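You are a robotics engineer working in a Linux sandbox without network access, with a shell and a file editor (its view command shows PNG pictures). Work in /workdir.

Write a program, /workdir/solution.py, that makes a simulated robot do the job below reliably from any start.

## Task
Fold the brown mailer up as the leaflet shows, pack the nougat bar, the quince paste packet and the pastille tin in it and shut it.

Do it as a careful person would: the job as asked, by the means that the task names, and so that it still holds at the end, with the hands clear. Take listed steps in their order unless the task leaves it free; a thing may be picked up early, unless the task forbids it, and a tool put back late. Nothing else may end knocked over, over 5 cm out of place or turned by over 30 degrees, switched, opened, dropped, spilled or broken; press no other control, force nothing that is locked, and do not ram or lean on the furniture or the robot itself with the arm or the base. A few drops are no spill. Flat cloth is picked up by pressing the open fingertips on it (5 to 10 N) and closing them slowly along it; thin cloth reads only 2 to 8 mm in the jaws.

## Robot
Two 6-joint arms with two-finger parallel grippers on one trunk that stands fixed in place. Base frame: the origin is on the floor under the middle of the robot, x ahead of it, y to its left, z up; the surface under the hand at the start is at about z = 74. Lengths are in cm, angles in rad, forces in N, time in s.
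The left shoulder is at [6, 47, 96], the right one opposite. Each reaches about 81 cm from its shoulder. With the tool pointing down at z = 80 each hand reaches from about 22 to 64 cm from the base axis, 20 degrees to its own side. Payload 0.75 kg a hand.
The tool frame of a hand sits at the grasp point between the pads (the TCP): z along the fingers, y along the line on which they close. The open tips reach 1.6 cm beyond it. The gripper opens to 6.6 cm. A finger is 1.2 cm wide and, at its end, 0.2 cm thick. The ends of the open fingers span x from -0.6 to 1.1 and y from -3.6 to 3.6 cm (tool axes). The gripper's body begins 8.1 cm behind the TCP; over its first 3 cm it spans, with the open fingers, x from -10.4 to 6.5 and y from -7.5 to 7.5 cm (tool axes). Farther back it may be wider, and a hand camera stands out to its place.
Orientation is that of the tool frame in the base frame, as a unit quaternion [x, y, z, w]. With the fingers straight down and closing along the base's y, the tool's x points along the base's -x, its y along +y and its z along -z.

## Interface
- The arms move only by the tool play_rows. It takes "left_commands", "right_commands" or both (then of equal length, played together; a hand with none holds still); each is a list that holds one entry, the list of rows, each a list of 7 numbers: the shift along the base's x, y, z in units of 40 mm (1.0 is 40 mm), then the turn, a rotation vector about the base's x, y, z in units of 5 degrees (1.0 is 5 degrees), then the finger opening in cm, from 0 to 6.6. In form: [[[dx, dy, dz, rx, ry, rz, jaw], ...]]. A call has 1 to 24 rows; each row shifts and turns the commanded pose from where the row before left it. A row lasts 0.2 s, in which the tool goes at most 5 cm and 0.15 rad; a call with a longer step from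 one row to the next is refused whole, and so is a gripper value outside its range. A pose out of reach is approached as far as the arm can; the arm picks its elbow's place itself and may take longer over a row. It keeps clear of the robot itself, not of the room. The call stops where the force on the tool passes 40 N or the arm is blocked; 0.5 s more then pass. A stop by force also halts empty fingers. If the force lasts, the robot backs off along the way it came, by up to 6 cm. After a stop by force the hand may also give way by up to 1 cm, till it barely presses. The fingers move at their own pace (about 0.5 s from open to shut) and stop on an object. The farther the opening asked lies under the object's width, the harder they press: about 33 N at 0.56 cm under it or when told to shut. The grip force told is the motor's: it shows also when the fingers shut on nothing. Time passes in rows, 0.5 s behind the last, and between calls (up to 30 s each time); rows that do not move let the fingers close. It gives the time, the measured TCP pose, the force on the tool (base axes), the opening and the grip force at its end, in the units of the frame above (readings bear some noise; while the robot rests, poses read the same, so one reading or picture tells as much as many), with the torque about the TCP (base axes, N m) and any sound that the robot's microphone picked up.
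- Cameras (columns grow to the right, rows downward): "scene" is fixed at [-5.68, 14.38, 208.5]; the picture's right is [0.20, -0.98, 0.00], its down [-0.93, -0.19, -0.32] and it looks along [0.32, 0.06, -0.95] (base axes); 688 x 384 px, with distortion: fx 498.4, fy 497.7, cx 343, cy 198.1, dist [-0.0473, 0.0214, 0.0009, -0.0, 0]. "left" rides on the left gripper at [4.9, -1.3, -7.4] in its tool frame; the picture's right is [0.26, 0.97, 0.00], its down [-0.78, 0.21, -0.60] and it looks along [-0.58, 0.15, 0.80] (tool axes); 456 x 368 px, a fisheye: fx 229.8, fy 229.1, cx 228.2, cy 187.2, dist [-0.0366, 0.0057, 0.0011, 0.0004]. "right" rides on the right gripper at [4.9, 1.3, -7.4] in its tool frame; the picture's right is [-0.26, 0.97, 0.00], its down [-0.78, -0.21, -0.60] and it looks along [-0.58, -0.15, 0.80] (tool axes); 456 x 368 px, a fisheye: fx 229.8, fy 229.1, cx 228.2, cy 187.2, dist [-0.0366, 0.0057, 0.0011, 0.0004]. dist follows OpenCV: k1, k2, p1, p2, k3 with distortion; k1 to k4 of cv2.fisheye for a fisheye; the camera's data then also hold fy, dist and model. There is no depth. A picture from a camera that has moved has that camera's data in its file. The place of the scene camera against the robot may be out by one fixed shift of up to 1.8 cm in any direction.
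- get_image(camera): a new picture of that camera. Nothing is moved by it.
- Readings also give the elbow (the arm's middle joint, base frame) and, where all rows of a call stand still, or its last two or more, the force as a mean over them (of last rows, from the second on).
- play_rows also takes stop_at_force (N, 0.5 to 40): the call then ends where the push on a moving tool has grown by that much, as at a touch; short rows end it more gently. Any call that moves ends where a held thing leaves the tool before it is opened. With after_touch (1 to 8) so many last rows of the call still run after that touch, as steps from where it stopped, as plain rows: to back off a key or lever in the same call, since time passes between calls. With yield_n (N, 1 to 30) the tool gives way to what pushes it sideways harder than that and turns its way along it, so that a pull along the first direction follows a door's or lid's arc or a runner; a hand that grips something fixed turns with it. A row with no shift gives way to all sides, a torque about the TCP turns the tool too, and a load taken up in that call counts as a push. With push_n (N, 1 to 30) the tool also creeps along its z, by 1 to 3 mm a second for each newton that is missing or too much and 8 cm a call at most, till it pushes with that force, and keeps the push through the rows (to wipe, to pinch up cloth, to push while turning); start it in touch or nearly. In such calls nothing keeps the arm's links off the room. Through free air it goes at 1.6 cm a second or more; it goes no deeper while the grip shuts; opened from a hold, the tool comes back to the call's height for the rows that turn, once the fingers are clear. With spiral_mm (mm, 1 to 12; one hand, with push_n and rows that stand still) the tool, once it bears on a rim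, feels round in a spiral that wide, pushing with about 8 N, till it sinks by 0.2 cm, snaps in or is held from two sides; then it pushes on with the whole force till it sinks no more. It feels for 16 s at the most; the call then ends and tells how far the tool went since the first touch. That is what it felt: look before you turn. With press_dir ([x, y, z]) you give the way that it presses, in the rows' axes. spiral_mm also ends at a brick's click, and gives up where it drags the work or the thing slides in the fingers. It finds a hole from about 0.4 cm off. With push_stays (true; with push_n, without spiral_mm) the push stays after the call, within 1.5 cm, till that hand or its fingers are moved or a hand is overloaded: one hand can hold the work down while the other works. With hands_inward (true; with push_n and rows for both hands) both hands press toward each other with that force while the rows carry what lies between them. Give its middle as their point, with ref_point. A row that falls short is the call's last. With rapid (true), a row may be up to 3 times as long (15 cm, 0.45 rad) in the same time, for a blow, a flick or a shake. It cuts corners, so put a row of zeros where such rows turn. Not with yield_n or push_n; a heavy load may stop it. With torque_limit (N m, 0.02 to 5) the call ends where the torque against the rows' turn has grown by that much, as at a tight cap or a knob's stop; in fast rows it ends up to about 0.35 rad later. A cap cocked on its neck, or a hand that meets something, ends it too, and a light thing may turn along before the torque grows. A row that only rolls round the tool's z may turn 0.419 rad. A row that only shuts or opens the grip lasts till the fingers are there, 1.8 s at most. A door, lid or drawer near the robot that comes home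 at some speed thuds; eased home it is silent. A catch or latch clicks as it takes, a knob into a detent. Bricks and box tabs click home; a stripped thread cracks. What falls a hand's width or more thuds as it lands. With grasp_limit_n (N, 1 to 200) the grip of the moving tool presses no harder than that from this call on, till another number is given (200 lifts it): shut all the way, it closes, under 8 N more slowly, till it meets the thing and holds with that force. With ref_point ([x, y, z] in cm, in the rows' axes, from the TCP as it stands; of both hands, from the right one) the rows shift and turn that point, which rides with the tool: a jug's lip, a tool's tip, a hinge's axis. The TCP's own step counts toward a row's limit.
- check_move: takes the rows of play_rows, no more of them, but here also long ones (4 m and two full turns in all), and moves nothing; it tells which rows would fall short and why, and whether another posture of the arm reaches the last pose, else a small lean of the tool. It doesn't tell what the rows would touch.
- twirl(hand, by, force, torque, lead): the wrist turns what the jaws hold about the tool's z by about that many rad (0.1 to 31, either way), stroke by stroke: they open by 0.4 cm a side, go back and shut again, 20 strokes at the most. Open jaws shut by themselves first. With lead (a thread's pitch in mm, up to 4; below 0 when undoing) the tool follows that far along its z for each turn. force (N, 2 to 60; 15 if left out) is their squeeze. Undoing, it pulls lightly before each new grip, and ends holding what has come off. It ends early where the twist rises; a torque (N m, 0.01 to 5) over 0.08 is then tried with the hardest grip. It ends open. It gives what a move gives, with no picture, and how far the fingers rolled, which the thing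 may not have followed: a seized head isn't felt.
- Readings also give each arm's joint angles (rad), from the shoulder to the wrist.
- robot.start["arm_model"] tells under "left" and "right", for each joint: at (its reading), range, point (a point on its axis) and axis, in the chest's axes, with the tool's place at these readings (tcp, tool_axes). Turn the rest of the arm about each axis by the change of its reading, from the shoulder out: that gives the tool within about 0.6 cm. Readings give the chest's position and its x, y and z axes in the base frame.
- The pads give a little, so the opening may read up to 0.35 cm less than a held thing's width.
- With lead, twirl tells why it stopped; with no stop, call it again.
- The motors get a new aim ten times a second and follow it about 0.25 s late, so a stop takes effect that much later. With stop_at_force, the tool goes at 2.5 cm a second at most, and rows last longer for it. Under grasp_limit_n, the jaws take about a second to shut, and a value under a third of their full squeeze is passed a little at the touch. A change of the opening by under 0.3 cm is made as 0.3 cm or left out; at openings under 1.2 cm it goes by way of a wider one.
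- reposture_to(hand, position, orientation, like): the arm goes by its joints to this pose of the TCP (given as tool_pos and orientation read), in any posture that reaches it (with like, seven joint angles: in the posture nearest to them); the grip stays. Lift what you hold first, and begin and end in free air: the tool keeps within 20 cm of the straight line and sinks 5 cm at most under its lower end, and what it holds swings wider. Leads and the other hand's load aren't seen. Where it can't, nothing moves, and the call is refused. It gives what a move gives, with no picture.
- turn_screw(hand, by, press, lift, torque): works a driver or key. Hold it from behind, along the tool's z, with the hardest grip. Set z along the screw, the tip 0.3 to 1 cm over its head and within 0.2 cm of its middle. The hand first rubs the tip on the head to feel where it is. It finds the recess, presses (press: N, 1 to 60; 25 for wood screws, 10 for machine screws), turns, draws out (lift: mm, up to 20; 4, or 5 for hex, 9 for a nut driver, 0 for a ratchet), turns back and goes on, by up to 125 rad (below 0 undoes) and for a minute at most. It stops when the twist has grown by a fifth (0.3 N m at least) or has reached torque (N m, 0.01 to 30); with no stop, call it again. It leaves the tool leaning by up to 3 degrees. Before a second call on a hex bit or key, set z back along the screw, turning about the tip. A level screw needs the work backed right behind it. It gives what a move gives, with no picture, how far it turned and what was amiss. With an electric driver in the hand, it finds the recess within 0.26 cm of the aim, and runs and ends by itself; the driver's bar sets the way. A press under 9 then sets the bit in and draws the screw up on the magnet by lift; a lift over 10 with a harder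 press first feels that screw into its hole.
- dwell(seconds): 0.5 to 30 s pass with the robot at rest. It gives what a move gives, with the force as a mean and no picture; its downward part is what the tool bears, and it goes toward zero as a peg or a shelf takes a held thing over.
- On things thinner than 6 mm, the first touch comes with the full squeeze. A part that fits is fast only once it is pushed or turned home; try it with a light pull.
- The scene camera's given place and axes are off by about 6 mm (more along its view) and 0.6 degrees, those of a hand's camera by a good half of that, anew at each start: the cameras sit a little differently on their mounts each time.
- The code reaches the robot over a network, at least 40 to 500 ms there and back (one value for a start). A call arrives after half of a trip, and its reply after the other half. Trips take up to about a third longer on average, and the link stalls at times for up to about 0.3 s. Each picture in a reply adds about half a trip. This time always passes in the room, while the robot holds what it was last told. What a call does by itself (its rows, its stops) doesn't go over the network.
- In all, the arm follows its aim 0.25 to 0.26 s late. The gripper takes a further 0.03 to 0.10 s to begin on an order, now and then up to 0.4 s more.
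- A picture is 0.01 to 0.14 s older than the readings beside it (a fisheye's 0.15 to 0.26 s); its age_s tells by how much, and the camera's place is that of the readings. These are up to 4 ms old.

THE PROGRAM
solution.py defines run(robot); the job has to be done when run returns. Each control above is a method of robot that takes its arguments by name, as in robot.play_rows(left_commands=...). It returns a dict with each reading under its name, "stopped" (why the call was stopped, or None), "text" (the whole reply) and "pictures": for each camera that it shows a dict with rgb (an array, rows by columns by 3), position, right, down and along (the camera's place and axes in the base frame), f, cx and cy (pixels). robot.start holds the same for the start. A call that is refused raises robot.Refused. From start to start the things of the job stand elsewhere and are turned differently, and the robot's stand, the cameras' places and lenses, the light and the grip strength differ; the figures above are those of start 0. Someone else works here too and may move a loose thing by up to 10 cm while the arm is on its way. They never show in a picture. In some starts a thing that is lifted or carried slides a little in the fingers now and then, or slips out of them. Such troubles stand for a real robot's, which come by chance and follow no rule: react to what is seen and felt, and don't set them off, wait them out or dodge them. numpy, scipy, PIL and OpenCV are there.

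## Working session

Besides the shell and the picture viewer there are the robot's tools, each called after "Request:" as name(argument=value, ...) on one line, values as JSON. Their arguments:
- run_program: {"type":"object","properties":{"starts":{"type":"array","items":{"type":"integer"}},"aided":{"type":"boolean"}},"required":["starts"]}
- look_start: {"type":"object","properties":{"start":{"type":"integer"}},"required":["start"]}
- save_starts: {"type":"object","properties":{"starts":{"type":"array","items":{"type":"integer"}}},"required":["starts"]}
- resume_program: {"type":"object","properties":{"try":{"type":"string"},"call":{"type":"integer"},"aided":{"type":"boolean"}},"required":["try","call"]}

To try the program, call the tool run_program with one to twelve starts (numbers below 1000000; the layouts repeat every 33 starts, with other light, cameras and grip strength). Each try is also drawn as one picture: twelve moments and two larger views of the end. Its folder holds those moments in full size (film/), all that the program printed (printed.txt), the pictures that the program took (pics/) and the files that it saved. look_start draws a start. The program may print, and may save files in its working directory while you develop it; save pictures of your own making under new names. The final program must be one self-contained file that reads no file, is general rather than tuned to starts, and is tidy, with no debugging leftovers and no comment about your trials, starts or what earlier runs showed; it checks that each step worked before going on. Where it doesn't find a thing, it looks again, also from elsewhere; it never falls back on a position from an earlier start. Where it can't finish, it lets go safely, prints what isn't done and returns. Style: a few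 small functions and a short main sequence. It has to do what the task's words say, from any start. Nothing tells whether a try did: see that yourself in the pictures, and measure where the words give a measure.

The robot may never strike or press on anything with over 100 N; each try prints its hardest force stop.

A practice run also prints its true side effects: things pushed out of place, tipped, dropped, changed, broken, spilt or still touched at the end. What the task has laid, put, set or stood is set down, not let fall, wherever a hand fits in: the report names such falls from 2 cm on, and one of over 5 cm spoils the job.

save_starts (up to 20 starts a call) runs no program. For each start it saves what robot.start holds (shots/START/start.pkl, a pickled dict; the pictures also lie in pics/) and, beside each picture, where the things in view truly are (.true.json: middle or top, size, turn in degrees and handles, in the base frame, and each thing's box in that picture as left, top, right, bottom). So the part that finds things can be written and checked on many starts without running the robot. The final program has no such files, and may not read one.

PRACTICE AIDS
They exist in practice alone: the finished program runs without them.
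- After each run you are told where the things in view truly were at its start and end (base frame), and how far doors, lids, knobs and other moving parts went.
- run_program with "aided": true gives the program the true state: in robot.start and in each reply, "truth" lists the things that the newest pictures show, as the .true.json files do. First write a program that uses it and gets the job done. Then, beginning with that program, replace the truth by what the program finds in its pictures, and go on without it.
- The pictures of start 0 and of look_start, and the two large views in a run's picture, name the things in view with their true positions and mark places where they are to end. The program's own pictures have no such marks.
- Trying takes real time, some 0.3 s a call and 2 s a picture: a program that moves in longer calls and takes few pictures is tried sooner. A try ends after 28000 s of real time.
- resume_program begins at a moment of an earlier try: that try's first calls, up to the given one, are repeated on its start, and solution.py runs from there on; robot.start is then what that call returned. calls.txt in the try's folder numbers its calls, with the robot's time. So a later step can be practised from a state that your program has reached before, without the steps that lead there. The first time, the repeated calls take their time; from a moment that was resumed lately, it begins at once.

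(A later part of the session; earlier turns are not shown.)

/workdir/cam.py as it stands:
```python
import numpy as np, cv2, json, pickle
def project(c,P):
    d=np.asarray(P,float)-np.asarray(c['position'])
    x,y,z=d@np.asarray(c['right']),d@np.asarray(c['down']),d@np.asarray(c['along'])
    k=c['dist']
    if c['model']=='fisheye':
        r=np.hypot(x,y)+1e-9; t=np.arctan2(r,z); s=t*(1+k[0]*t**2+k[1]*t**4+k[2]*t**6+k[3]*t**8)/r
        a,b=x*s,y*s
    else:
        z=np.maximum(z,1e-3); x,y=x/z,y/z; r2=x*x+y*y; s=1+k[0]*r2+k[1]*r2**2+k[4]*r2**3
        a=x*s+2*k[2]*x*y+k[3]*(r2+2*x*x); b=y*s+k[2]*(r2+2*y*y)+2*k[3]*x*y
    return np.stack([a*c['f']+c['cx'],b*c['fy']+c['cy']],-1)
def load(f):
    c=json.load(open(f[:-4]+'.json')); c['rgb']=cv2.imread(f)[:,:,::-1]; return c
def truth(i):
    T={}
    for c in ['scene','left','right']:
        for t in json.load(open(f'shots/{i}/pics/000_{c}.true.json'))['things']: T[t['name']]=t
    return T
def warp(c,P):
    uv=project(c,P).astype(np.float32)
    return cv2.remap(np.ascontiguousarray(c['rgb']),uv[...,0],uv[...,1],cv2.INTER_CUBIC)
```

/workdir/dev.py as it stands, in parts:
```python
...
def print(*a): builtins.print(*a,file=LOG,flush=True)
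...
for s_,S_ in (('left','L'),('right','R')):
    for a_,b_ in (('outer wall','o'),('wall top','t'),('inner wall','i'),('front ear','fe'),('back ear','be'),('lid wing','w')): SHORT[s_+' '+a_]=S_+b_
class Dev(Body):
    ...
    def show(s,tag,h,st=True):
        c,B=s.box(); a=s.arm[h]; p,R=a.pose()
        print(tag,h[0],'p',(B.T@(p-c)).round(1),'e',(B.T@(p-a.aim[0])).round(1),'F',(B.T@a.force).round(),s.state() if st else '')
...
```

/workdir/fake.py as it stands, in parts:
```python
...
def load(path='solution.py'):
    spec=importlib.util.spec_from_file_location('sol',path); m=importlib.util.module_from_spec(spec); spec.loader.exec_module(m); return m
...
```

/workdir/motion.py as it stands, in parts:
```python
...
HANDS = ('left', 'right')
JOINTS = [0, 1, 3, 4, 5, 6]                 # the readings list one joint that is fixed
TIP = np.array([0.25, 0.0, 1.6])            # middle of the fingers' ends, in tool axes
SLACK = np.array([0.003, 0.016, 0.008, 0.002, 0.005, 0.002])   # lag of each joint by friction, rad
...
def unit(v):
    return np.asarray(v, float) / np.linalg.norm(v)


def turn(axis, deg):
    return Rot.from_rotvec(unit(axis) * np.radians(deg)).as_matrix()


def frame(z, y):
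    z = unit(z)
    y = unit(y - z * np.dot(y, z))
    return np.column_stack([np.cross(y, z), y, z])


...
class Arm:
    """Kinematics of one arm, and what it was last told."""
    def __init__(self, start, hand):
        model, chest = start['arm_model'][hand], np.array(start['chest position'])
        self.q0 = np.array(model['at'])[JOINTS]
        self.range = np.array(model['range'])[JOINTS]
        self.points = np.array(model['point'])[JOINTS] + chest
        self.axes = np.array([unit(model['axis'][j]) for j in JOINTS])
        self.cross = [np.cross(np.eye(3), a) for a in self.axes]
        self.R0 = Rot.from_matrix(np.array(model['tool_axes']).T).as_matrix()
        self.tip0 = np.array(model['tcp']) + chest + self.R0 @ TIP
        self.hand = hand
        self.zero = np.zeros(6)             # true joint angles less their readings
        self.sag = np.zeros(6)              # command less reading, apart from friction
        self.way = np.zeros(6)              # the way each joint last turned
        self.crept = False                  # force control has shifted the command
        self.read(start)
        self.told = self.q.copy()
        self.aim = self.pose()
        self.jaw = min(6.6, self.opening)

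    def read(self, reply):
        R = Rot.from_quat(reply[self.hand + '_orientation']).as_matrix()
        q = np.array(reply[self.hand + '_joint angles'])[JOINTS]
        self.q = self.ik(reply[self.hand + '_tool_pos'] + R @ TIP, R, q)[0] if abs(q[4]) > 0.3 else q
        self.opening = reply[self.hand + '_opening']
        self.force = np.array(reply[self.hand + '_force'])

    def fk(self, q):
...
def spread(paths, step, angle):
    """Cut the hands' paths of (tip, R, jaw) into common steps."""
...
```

View /workdir/tmp/a.png

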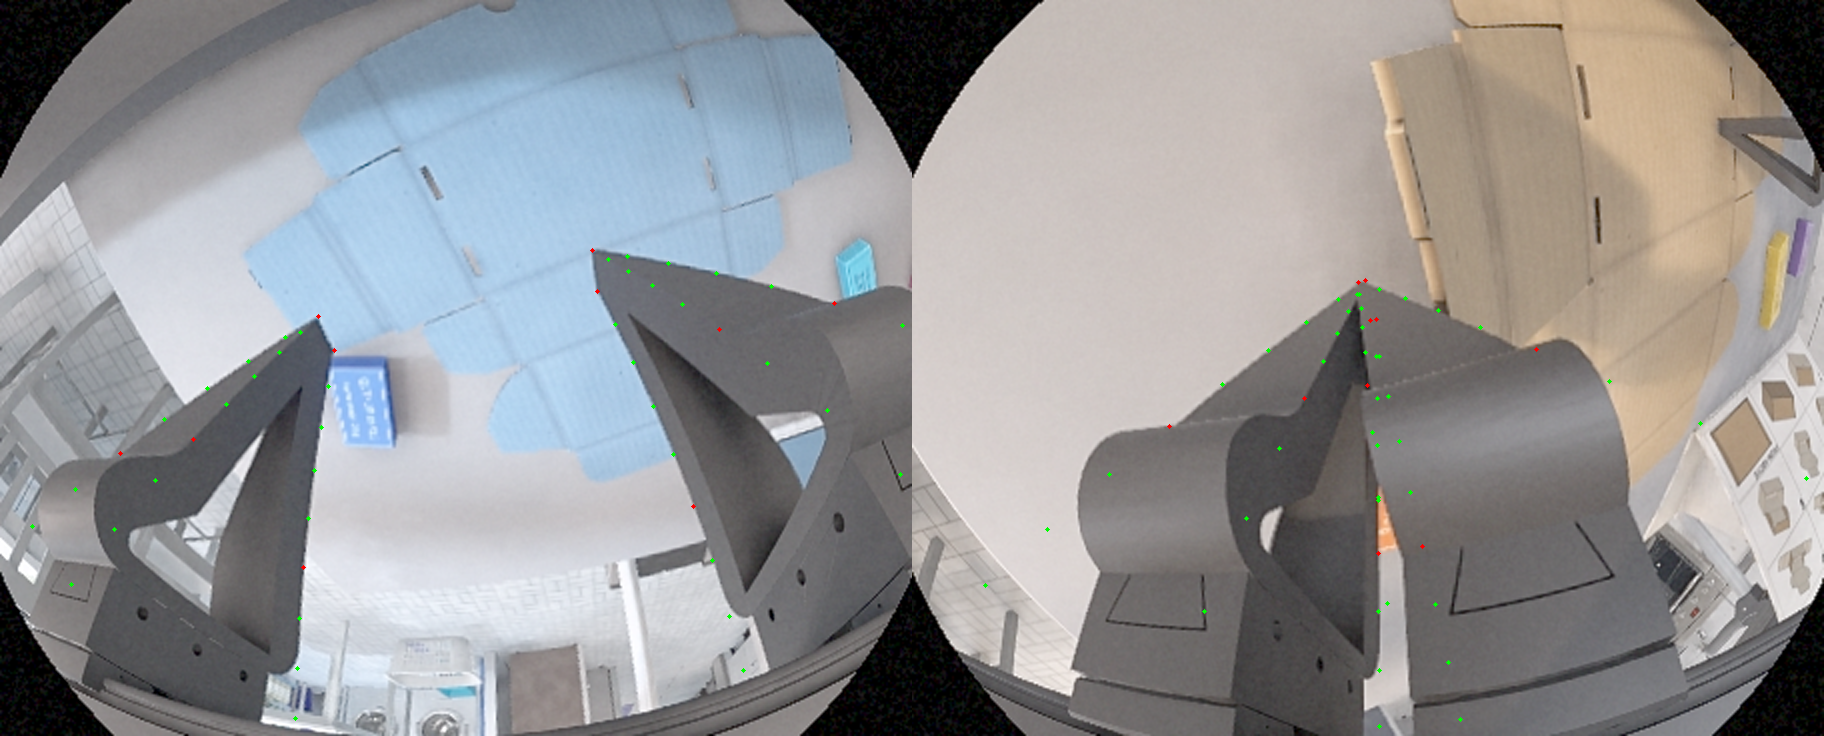

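```bash
cd /workdir
cat > vision.py <<'E'
TABLE = 74.0
CARD = 0.27


def panels():
    """The blank's panels as (parent, outline), in cm with u to the right and v toward the lid.

    Outlines run anticlockwise and begin with their crease."""
    found = {
        'base': (None, [(-9.33, -5.65), (9.33, -5.65), (9.33, 5.65), (-9.33, 5.65)]),
        'front': ('base', [(9, -5.65), (-9, -5.65), (-9, -12.1), (9, -12.1)]),
        'back': ('base', [(-9, 5.65), (9, 5.65), (9, 12.14), (-9, 12.14)]),
        'lid': ('back', [(-8.25, 12.14), (8.25, 12.14), (8.25, 23.1), (-8.25, 23.1)]),
        'tuck': ('lid', [(-7.85, 23.1), (7.85, 23.1), (7.75, 27.6), (7.1, 28.7), (5.9, 29.15), (-5.9, 29.15),
                         (-7.1, 28.7), (-7.75, 27.6)])}
    ear = [(9, 12.0), (9, 6.0), (14.35, 6.05), (14.35, 10.35), (12.2, 11.7)]
    half = {
        'outer': ('base', [(9.33, 5.8), (9.33, -5.8), (15.84, -5.8), (15.84, 5.8)]),
        'top': ('outer', [(15.84, 5.45), (15.84, -5.45), (16.5, -5.45), (16.5, 5.45)]),
        'inner': ('top', [(16.5, 5.4), (16.5, -5.4), (22.92, -5.1), (22.92, 5.1)]),
        'front ear': ('front', [(u, -v) for u, v in ear[1::-1] + ear[:1:-1]]),
        'back ear': ('back', ear),
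        'wing': ('lid', [(8.25, 22.65), (8.25, 12.55), (9.5, 12.7), (10.6, 13.3), (11.9, 14.3), (13, 15.7),
                         (13.9, 17.1), (13.9, 20.6)])}
    for name, (parent, outline) in half.items():
        mirrored = [(-u, v) for u, v in outline[1::-1] + outline[:1:-1]]
        for side, points in (('right ', outline), ('left ', mirrored)):
            found[side + name] = (side + parent if parent in half else parent, points)
    return {name: (parent, np.array(points, float)) for name, (parent, points) in found.items()}


PANELS = panels()
CREASES = list(PANELS)[1:]


def rim(outline, gap=0.5):
    """Points along an outline, with the outward normal at each."""
    points, normals = [], []
    for a, b in zip(outline, np.roll(outline, -1, 0)):
        n = max(1, int(np.linalg.norm(b - a) / gap))
        t = unit(b - a)
        points += [(*(a + (b - a) * (k + 0.5) / n), 0) for k in range(n)]
        normals += [(t[1], -t[0], 0)] * n
    return np.array(points), np.array(normals)


RIMS = {name: rim(outline) for name, (_, outline) in PANELS.items()}


def fold(x):
    """Where each panel lies, as (R, t) for points of the flat blank, given the pose and the creases in x."""
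    u, v, z, yaw = x['pose']
    place = {'base': (turn(Z, yaw), np.array([u, v, z]))}
    for name in CREASES:
        parent, outline = PANELS[name]
        R, t = place[parent]
        hinge, bend = np.array([*outline[0], CARD / 2]), turn([*(outline[1] - outline[0]), 0], x[name])
        place[name] = R @ bend, t + R @ (hinge - bend @ hinge)
    return place


def cast(place, eye, points):
    """The first panel on the way from the eye to each point: how far (1 is at the point), and its normal."""
    near, normal = np.full(len(points), np.inf), np.zeros((len(points), 3))
    for name, (R, t) in place.items():
        outline = PANELS[name][1]
        origin, rays = (eye - t) @ R, (points - eye) @ R
        far = (CARD / 2 - origin[2]) / (rays[:, 2] + 1e-12)
        hits = origin[:2] + rays[:, :2] * far[:, None]
        edges = np.roll(outline, -1, 0) - outline
        inward = np.c_[-edges[:, 1], edges[:, 0]] / np.linalg.norm(edges, axis=1)[:, None]
        first = np.all(hits @ inward.T > (outline * inward).sum(1) - 0.12, axis=1) & (far > 0) & (far < near)
        near[first], normal[first] = far[first], R[:, 2]
    return near, normal


class View:
    """One picture, with the readings that place its camera."""

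    def __init__(self, name, picture, arm=None):
        self.name, self.data, self.arm = name, picture, arm
        self.at = np.array(picture['position'], float)
        self.axes = np.array([picture[k] for k in ('right', 'down', 'along')], float).T
        self.rgb = cv2.GaussianBlur(np.asarray(picture['rgb'], np.float32), (0, 0), 0.7)
        self.light = self.rgb.mean(-1)
        self.warm = (self.rgb[..., 0] - self.rgb[..., 2]) / (self.rgb.sum(-1) + 15)
        if arm:
            self.q, self.opening = arm.q, arm.opening
            tip, R, _ = arm.fk(arm.q)
            self.at, self.axes = (self.at - tip) @ R, R.T @ self.axes

    def camera(self, x):
        """The camera's place and axes in the base frame."""
        if not self.arm:
            return self.at + x['scene'][:3], Rot.from_rotvec(x['scene'][3:]).as_matrix() @ self.axes
        tip, R, _ = self.arm.fk(self.q + x[self.name + ' joints'])
        return tip + R @ (self.at + x[self.name + ' mount']), R @ self.axes

    def project(self, camera, points):
        a, b, depth = np.moveaxis((points - camera[0]) @ camera[1], -1, 0)
        k = self.data['dist']
        if self.data['model'] == 'fisheye':
            r = np.hypot(a, b) + 1e-9
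            t = np.arctan2(r, depth)
            scale = t * np.polyval([k[3], k[2], k[1], k[0], 1], t * t) / r
            a, b = a * scale, b * scale
        else:
            a, b = a / depth, b / depth
            r2 = a * a + b * b
            scale = np.polyval([k[4], k[1], k[0], 1], r2)
            a, b = (a * scale + 2 * k[2] * a * b + k[3] * (r2 + 2 * a * a),
                    b * scale + 2 * k[3] * a * b + k[2] * (r2 + 2 * b * b))
        return np.stack([a * self.data['f'] + self.data['cx'], b * self.data['fy'] + self.data['cy']], -1)

    def across(self, camera, points, along, outward):
        """The pixels of points on an edge, and the edge's outward normal in the picture."""
        pixels = self.project(camera, points)
        t = self.project(camera, points + 0.05 * along) - pixels
        normal = t[:, ::-1] * [1, -1] / (np.linalg.norm(t, axis=1)[:, None] + 1e-9)
        out = ((self.project(camera, points + 0.05 * outward) - pixels) * normal).sum(1)
        return pixels, normal * np.where(out < 0, -1, 1)[:, None]

    def profiles(self, image, pixels, normal, reach):
        """The image just inside and just outside of each place up to `reach` pixels across an edge."""
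        steps = np.arange(-reach - 1.5, reach + 1.6, 0.5)
        grid = (pixels[:, None] + normal[:, None] * steps[:, None]).astype(np.float32)
        values = cv2.remap(image, grid[..., 0], grid[..., 1], cv2.INTER_LINEAR)
        return steps[3:-3], values[:, :-6], values[:, 6:]


def finger_edges(opening):
    """Points on the outline of the two fingers' ends from TIP, the way along it and the way out of it."""
    found = []
    for s in (-1, 1):
        near, far = (np.array([x, s * (opening / 2 - 0.07), 1.35]) - TIP for x in (0.98, -0.04))
        for p, along, out, span in ((far, near - far, (0, -s, 1), np.linspace(0.2, 0.8, 7)),
                                    (near, (0.18, s * 0.5, -1), (1, s, 0), np.linspace(0.3, 3, 9)),
                                    (far, (-0.35, s * 0.09, -1), (-1, -s, 0), np.linspace(0.3, 3, 9))):
            found += [(p + np.array(along) * t, along, out) for t in span]
    return np.array(found, float).transpose(1, 0, 2)


def camera_mount(views):
    """How far a hand's camera sits off its stated place, from where the open fingers show."""
    shift = np.zeros(3)
    for reach in (24, 16, 10, 5, 3):
        found = []
        for view in views:
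            points, along, out = finger_edges(view.opening)
            pixels, normal = view.across((view.at + shift, view.axes), points, along, out)
            steps, inside, outside = view.profiles(view.light, pixels, normal, reach)
            step = (outside - inside) / (outside + inside + 60)
            good = step.max(1) > 0.05
            found.append((view, points[good], (pixels + normal * steps[step.argmax(1), None])[good], normal[good]))

        def misses(s):
            return np.concatenate([((v.project((v.at + s, v.axes), p) - seen) * n).sum(1) for v, p, seen, n in found] + [s])
        shift = least_squares(misses, shift, loss='cauchy', f_scale=max(0.6, reach / 5)).x
    return shift


def card_edges(view, x, reach, names=PANELS):
    """Match the panels' edges that should show with steps of colour or shade in the picture.

    Gives for each edge point its panel, its place on the blank, the matched pixel, the normal there and a weight."""
    place, camera = fold(x), view.camera(x)
    which = np.concatenate([[list(PANELS).index(n)] * len(RIMS[n][0]) for n in names])
    flat, out = (np.vstack([RIMS[n][k] for n in names]) for k in (0, 1))
    R, t = (np.array([place[n][k] for n in PANELS])[which] for k in (0, 1))
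    out, face = np.einsum('nij,nj->ni', R, out), R[:, :, 2]
    sight = np.einsum('nij,nj->ni', R, flat) + t - camera[0]
    flat[:, 2] = CARD * (((sight * out).sum(1) > 0) == ((sight * face).sum(1) < 0))
    points = np.einsum('nij,nj->ni', R, flat) + t
    along, distance = np.cross(face, out), np.linalg.norm(sight, axis=1)
    aside = np.cross(sight, along)
    aside *= (np.sign((aside * out).sum(1)) / np.linalg.norm(aside, axis=1))[:, None]
    pixels, normal = view.across(camera, points, along, aside)
    behind, other = cast(place, camera[0], points + aside * 0.4)
    hidden = (1 - cast(place, camera[0], points + aside * 0.2)[0]) * distance > 0.8
    free, stepped = np.isinf(behind), np.abs((other * face).sum(1)) < 0.87
    steps, inside, outside = view.profiles(view.warm, pixels, normal, reach)
    _, lit, beyond = view.profiles(view.light, pixels, normal, reach)
    card = (inside > 0.07) & (inside < 0.33) & (lit > 25)
    colour = (inside - outside) / 0.05 * (outside < 0.11) * (beyond > 0.62 * lit)
    shade = np.abs(lit - beyond) / (lit + beyond + 10) / 0.04 * (outside > 0.07) * (outside < 0.33)
    score = np.where(free[:, None], colour, shade) * card
    best = (np.minimum(score, 4 + 0.1 * score) * (1 - 0.3 * (steps / reach) ** 2)).argmax(1)
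    shown = ~hidden & (free | stepped) & (view.profiles(view.light, pixels, normal, 0)[1][:, 0] > 12)
    weight = (score[np.arange(len(best)), best] > 1) * np.where(free, 1, 0.4)
    return [a[shown] for a in (which, flat, pixels + normal * steps[best, None], normal, weight)]


def fit(views, x, spread, reaches=(14, 8, 4, 2.5)):
    """Adjust the entries of x that `spread` names, with their uncertainties, till the model lies on the pictures.

    Gives the new x and the number of edge points that agree with it."""
    sizes = np.cumsum([np.size(x[k]) for k in spread])[:-1]
    scale = np.concatenate([np.broadcast_to(s, np.size(x[k])) for k, s in spread.items()])

    def state(d):
        return {**x, **{k: x[k] + part.reshape(np.shape(x[k])) for k, part in zip(spread, np.split(d * scale, sizes))}}

    def misses(d):
        y = state(d)
        place = fold(y)
        R, t = (np.array([place[n][k] for n in PANELS]) for k in (0, 1))
        return np.concatenate([((view.project(view.camera(y), np.einsum('nij,nj->ni', R[which], flat) + t[which])
                                 - seen) * normal).sum(1) for view, (which, flat, seen, normal, _) in found])

    d = np.zeros(len(scale))
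    for reach in reaches:
        found = [(view, card_edges(view, state(d), reach)) for view in views]
        weight = np.concatenate([edges[4] for _, edges in found])
        miss = misses(d)
        J = np.array([(misses(d + step) - miss) / 0.01 for step in np.eye(len(d)) * 0.01]).T
        start, width = d, reach
        for _ in range(12):
            width = max(0.8, reach / 6, width * 0.7)
            trust = 0.15 * weight / (1 + ((miss + J @ (d - start)) / width) ** 2) ** 2 / width
            d = np.linalg.solve(J.T * trust @ J + np.eye(len(d)), J.T * trust @ (J @ start - miss))
    return state(d), int(((np.abs(misses(d)) < 1.5) & (weight > 0)).sum())


def unknown():
    x = {name: 0.0 for name in CREASES}
    for hand in HANDS:
        x.update({hand + ' joints': np.zeros(6), hand + ' mount': np.zeros(3)})
    return {**x, 'scene': np.zeros(6), 'pose': np.array([0, 0, TABLE, 0.0])}
E
sed -i 's/^TIP = np.array(\[0.25, 0.0, 1.6\])/TIP = np.array([0.4, 0.0, 1.55])/' motion.py
python - <<'E'
s=open('/workdir/motion.py').read()
s=s.replace('''    return Rot.from_rotvec(unit(axis) * np.radians(deg)).as_matrix()''','''    return cv2.Rodrigues(unit(axis) * np.radians(deg))[0]''')
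open('/workdir/motion.py','w').write(s)
E
cat > vt.py <<'E'
import pickle,sys,time,json
exec(open('motion.py').read()); exec(open('vision.py').read())
np.set_printoptions(suppress=True,precision=2,linewidth=200)
def draw(v,x,k=2,reach=2.5):
    im=cv2.resize(np.asarray(v.data['rgb'])[:,:,::-1].astype(np.uint8),None,fx=k,fy=k,interpolation=cv2.INTER_CUBIC)
    which,flat,seen,n,w=card_edges(v,x,reach); pl=fold(x); R,t=(np.array([pl[n][k] for n in PANELS])[which] for k in (0,1))
    for p,o in zip(v.project(v.camera(x),np.einsum('nij,nj->ni',R,flat)+t),w): cv2.circle(im,tuple((p*k+(k-1)/2).round().clip(-9999,9999).astype(int).tolist()),1,(0,255,0) if o==1 else (255,128,0) if o else (0,0,255),-1)
    return im if v.name=='scene' else np.ascontiguousarray(im[::-1,::-1])
if __name__=='__main__':
    D=pickle.load(open('runs/006_start0/data.pkl','rb')); st=pickle.load(open('shots/0/start.pkl','rb')); V={h:[] for h in HANDS}
    x=unknown(); x['pose']=np.array([30.6,9.8,74,-79.3])
    for d in D:
        if d['tag']=='pic':
            h,c=d['pic']; a=Arm(st,h); a.read(d['rep']); V[h].append(View(h,c,a))
    for h in HANDS:
        x[h+' mount']=camera_mount([View(h,st['pictures'][h],Arm(st,h))]); print(h,x[h+' mount'],camera_mount(V[h][:3]),[round(v.opening,1) for v in V[h][:3]])
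    for n in (1,2,4,14):
        t=time.time(); y,m=fit(V['left'][1:1+n]+V['right'][:n],x,{'pose':[1,1,1e-3,2],'left joints':.03,'right joints':.03},(30,20,12,6,3,2.5))
        print(n,m,y['pose'],np.degrees(y['left joints']),np.degrees(y['right joints']),round(time.time()-t,1))
        for h in HANDS:
            P=np.array([fit([v],y,{'pose':[1,1,1,2]},(8,4,2.5))[0]['pose']-y['pose'] for v in V[h]]); print('  ',h,'mean',P.mean(0),'sd',P.std(0),'max',abs(P).max(0))
    cv2.imwrite('tmp/a.png',np.hstack([draw(V['left'][4],y),draw(V['right'][4],y)]))
E
python vt.py
```

```text
left [ 0.05 -0.07  0.22] [ 0.06 -0.04  0.2 ] [0.0, 6.6, 6.6]
right [ 0.2  -0.03 -0.5 ] [ 0.24  0.02 -0.47] [0.0, 6.6, 6.6]
1 449 [ 30.27   9.65  74.   -78.54] [-0.17 -0.23  0.2  -0.09  1.98 -0.28] [ 0.14 -0.1   0.08 -0.46  0.26 -0.28] 0.3
   left mean [-0.01  0.17 -0.01  0.13] sd [0.07 0.11 0.05 0.11] max [0.16 0.32 0.1  0.34]
   right mean [ 0.07 -0.06 -0.11  0.05] sd [0.08 0.06 0.09 0.05] max [0.21 0.13 0.24 0.19]
2 790 [ 30.46  10.1   74.   -78.97] [-0.51 -0.15 -0.05 -0.5   2.24 -0.92] [ 0.62  0.06 -0.11 -0.3  -0.23  0.44] 0.5
   left mean [0.01 0.04 0.02 0.08] sd [0.06 0.07 0.06 0.1 ] max [0.16 0.12 0.16 0.32]
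   right mean [-0.02  0.04  0.    0.07] sd [0.05 0.07 0.07 0.07] max [0.12 0.19 0.18 0.19]
4 1483 [ 30.17  10.24  74.   -78.89] [-0.51 -0.31  0.12 -0.5   2.51 -0.73] [ 0.83  0.12 -0.45 -0.33  0.3   0.81] 0.9
   left mean [0.08 0.07 0.   0.06] sd [0.06 0.09 0.05 0.06] max [0.16 0.22 0.1  0.16]
   right mean [ 0.03 -0.03  0.02  0.01] sd [0.04 0.05 0.05 0.05] max [0.13 0.09 0.13 0.1 ]
14 4903 [ 30.33   9.98  74.   -78.82] [-0.19  0.02 -0.28 -0.45  2.38 -0.4 ] [ 0.47  0.06 -0.27 -0.3   0.28  0.36] 3.0
   left mean [ 0.   -0.02 -0.03  0.05] sd [0.06 0.07 0.05 0.06] max [0.12 0.18 0.1  0.18]
   right mean [ 0.    0.01  0.01 -0.02] sd [0.04 0.03 0.04 0.05] max [0.11 0.1  0.07 0.12]
```

View /workdir/tmp/a.png

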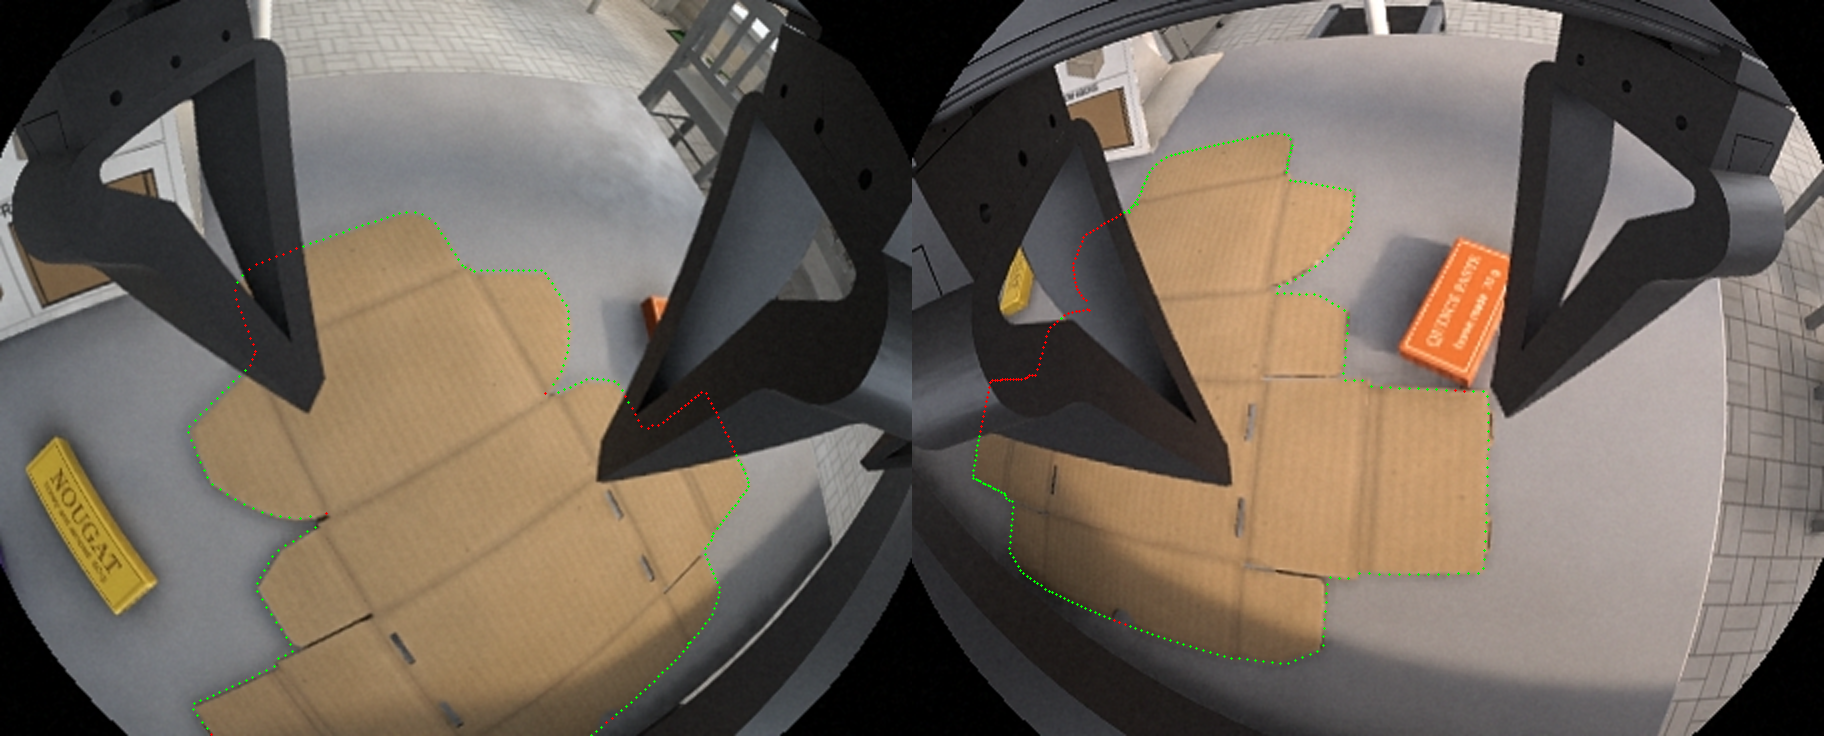

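```bash
cd /workdir && python - <<'E'
import mujoco
print(mujoco.__version__); print(mujoco.mj_multiRay.__doc__[:900])
E
cat fitk.py | head -30; nproc; python - <<'E'
import sys; sys.path.insert(0,'/workdir')
from cam import *
for i in range(33):
    T=truth(i); print(i,*[f"{n.split()[0][:3]} {T[n]['centre'][0]:.0f},{T[n]['centre'][1]:.0f},{T[n]['yaw']:.0f}" if n in T else '-' for n in('brown mailer','nougat bar','quince paste packet','pastille tin')],sep=' | ')
E
```

```text
3.10.0
mj_multiRay(m: mujoco._structs.MjModel, d: mujoco._structs.MjData, pnt: typing.Annotated[numpy.typing.NDArray[numpy.float64], "[3, 1]"], vec: typing.Annotated[numpy.typing.NDArray[numpy.float64], "[m, 1]"], geomgroup: typing.Annotated[numpy.typing.NDArray[numpy.uint8], "[6, 1]"] | None, flg_static: bool, bodyexclude: typing.SupportsInt | typing.SupportsIndex, geomid: typing.Annotated[numpy.typing.NDArray[numpy.int32], "[m, 1]", "flags.writeable"], dist: typing.Annotated[numpy.typing.NDArray[numpy.float64], "[m, 1]", "flags.writeable"], normal: typing.Annotated[numpy.typing.NDArray[numpy.float64], "[m, 1]", "flags.writeable"] | None, nray: typing.SupportsInt | typing.SupportsIndex, cutoff: typing.SupportsFloat | typing.SupportsIndex) -> None

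Intersect multiple rays emanating from a single point, compute normals if given. Similar semantics to mj_ray, but vec, normal and dist are arrays. G
import sys,pickle,numpy as np
from motion import *
np.set_printoptions(suppress=True,precision=2,linewidth=200)
D=pickle.load(open(sys.argv[1]+'/data.pkl','rb'))
for h in HANDS:
    A=Arm(D[0]['rep'],h); rows=[]
    for d in D:
        if d['tag'] in('pic','big'): continue
        r=d['rep']; A.read(r); p,R,J=A.fk(A.q)
        qc,_=A.ik(d['cmd'][h][0],d['cmd'][h][1],A.q)
        J=J.copy(); J[:3]=(J[:3]+np.cross(J[3:].T,-R@TIP).T)/100
        rows.append((J,qc-A.q,np.array(r[h+'_force']),np.array(r[h+'_torque']),d['tag']))
    F=np.concatenate([r[2] for r in rows]); print(h,'F std',F.std())
    for name,f in (('inv6',lambda J:np.linalg.inv(J.T)[:3]),('pinv',lambda J:np.linalg.pinv(J[:3].T)),('inv3',lambda J:np.c_[np.linalg.inv(J[:3,:3].T),np.zeros((3,3))])):
        M=np.vstack([np.c_[f(J)*e,f(J)] for J,e,*_ in rows]); w=np.linalg.lstsq(M,F,rcond=None)[0]; print(name,w,'res',np.std(F-M@w).round(2))
    if h=='right':
        for J,e,f,m,t in rows[8:40:2]: print(t,(e*1000).round(),f,m,(J.T@np.r_[f,m]).round(1))
2
0 | bro 31,10,-79 | nou 44,36,-155 | qui 45,-9,-15 | pas 41,48,-3
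1 | bro 29,-6,-148 | nou 44,13,-145 | qui 32,-39,-62 | pas 55,-10,-98
2 | bro 31,9,-84 | nou 35,50,-110 | qui 30,-20,104 | pas 45,52,9
3 | bro 28,11,-89 | nou 31,43,-17 | qui 32,-21,86 | pas 32,55,125
4 | bro 32,-10,-142 | nou 50,18,-140 | qui 30,-42,-97 | pas 63,8,-126
5 | bro 27,13,-120 | nou 40,40,-30 | qui 32,-19,-135 | pas 37,57,-84
6 | bro 34,12,-94 | nou 26,46,12 | qui 24,-17,-137 | pas 41,44,46
7 | bro 29,13,-61 | nou 36,43,-31 | qui 36,-23,156 | pas 35,58,106
8 | bro 26,13,-78 | nou 27,50,117 | qui 44,-8,132 | pas 35,43,-88
9 | bro 25,17,-89 | nou 44,48,109 | qui 46,-20,-150 | pas 49,35,175
10 | bro 30,-4,-130 | nou 61,-6,155 | qui 25,-42,110 | pas 56,5,66
11 | bro 30,12,-84 | nou 25,46,41 | qui 42,-17,-169 | pas 41,38,26
12 | bro 28,11,-101 | nou 31,48,-54 | qui 45,-14,-43 | pas 48,38,-113
13 | bro 29,11,-103 | nou 48,37,97 | qui 34,-18,140 | pas 28,53,154
14 | bro 31,10,-99 | nou 46,37,0 | qui 34,-18,-174 | pas 34,41,-171
15 | bro 24,22,-77 | nou 31,44,-113 | qui 25,-19,-62 | pas 45,40,-48
16 | bro 27,10,-114 | nou 38,50,-70 | qui 44,-15,159 | pas 41,36,130
17 | bro 29,9,-67 | nou 29,44,-95 | qui 28,-17,-12 | pas 42,36,60
18 | bro 29,23,-113 | nou 30,46,-111 | qui 28,-18,-105 | pas 46,55,-117
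19 | bro 28,9,-65 | nou 41,42,-34 | qui 28,-18,163 | pas 24,40,-42
20 | bro 29,10,-80 | nou 26,50,110 | qui 34,-19,-68 | pas 40,39,-161
21 | bro 30,9,-73 | nou 25,48,92 | qui 51,-13,6 | pas 43,46,168
22 | bro 32,4,-103 | nou 45,34,1 | qui 37,-23,104 | pas 35,47,-84
23 | bro 24,17,-83 | nou 28,46,-154 | qui 45,-18,108 | pas 49,42,-25
24 | bro 28,9,-100 | nou 41,38,-112 | qui 50,-17,109 | pas 29,57,47
25 | bro 28,15,-117 | nou 36,47,1 | qui 40,-22,-68 | pas 49,37,-124
26 | bro 35,9,-106 | nou 24,37,-24 | qui 24,-23,-14 | pas 45,45,-174
27 | bro 32,12,-77 | nou 31,56,132 | qui 36,-22,-59 | pas 42,39,-84
28 | bro 31,23,-124 | nou 33,57,174 | qui 27,-20,41 | pas 49,42,-23
29 | bro 26,20,-93 | nou 35,47,14 | qui 34,-14,14 | pas 42,39,-162
30 | bro 31,-11,-159 | nou 63,8,20 | qui 25,-43,-121 | pas 58,-13,37
31 | bro 26,13,-96 | nou 27,52,-143 | qui 48,-11,-113 | pas 41,35,-69
32 | bro 30,16,-88 | nou 40,53,121 | qui 39,-16,-90 | pas 46,37,72
```

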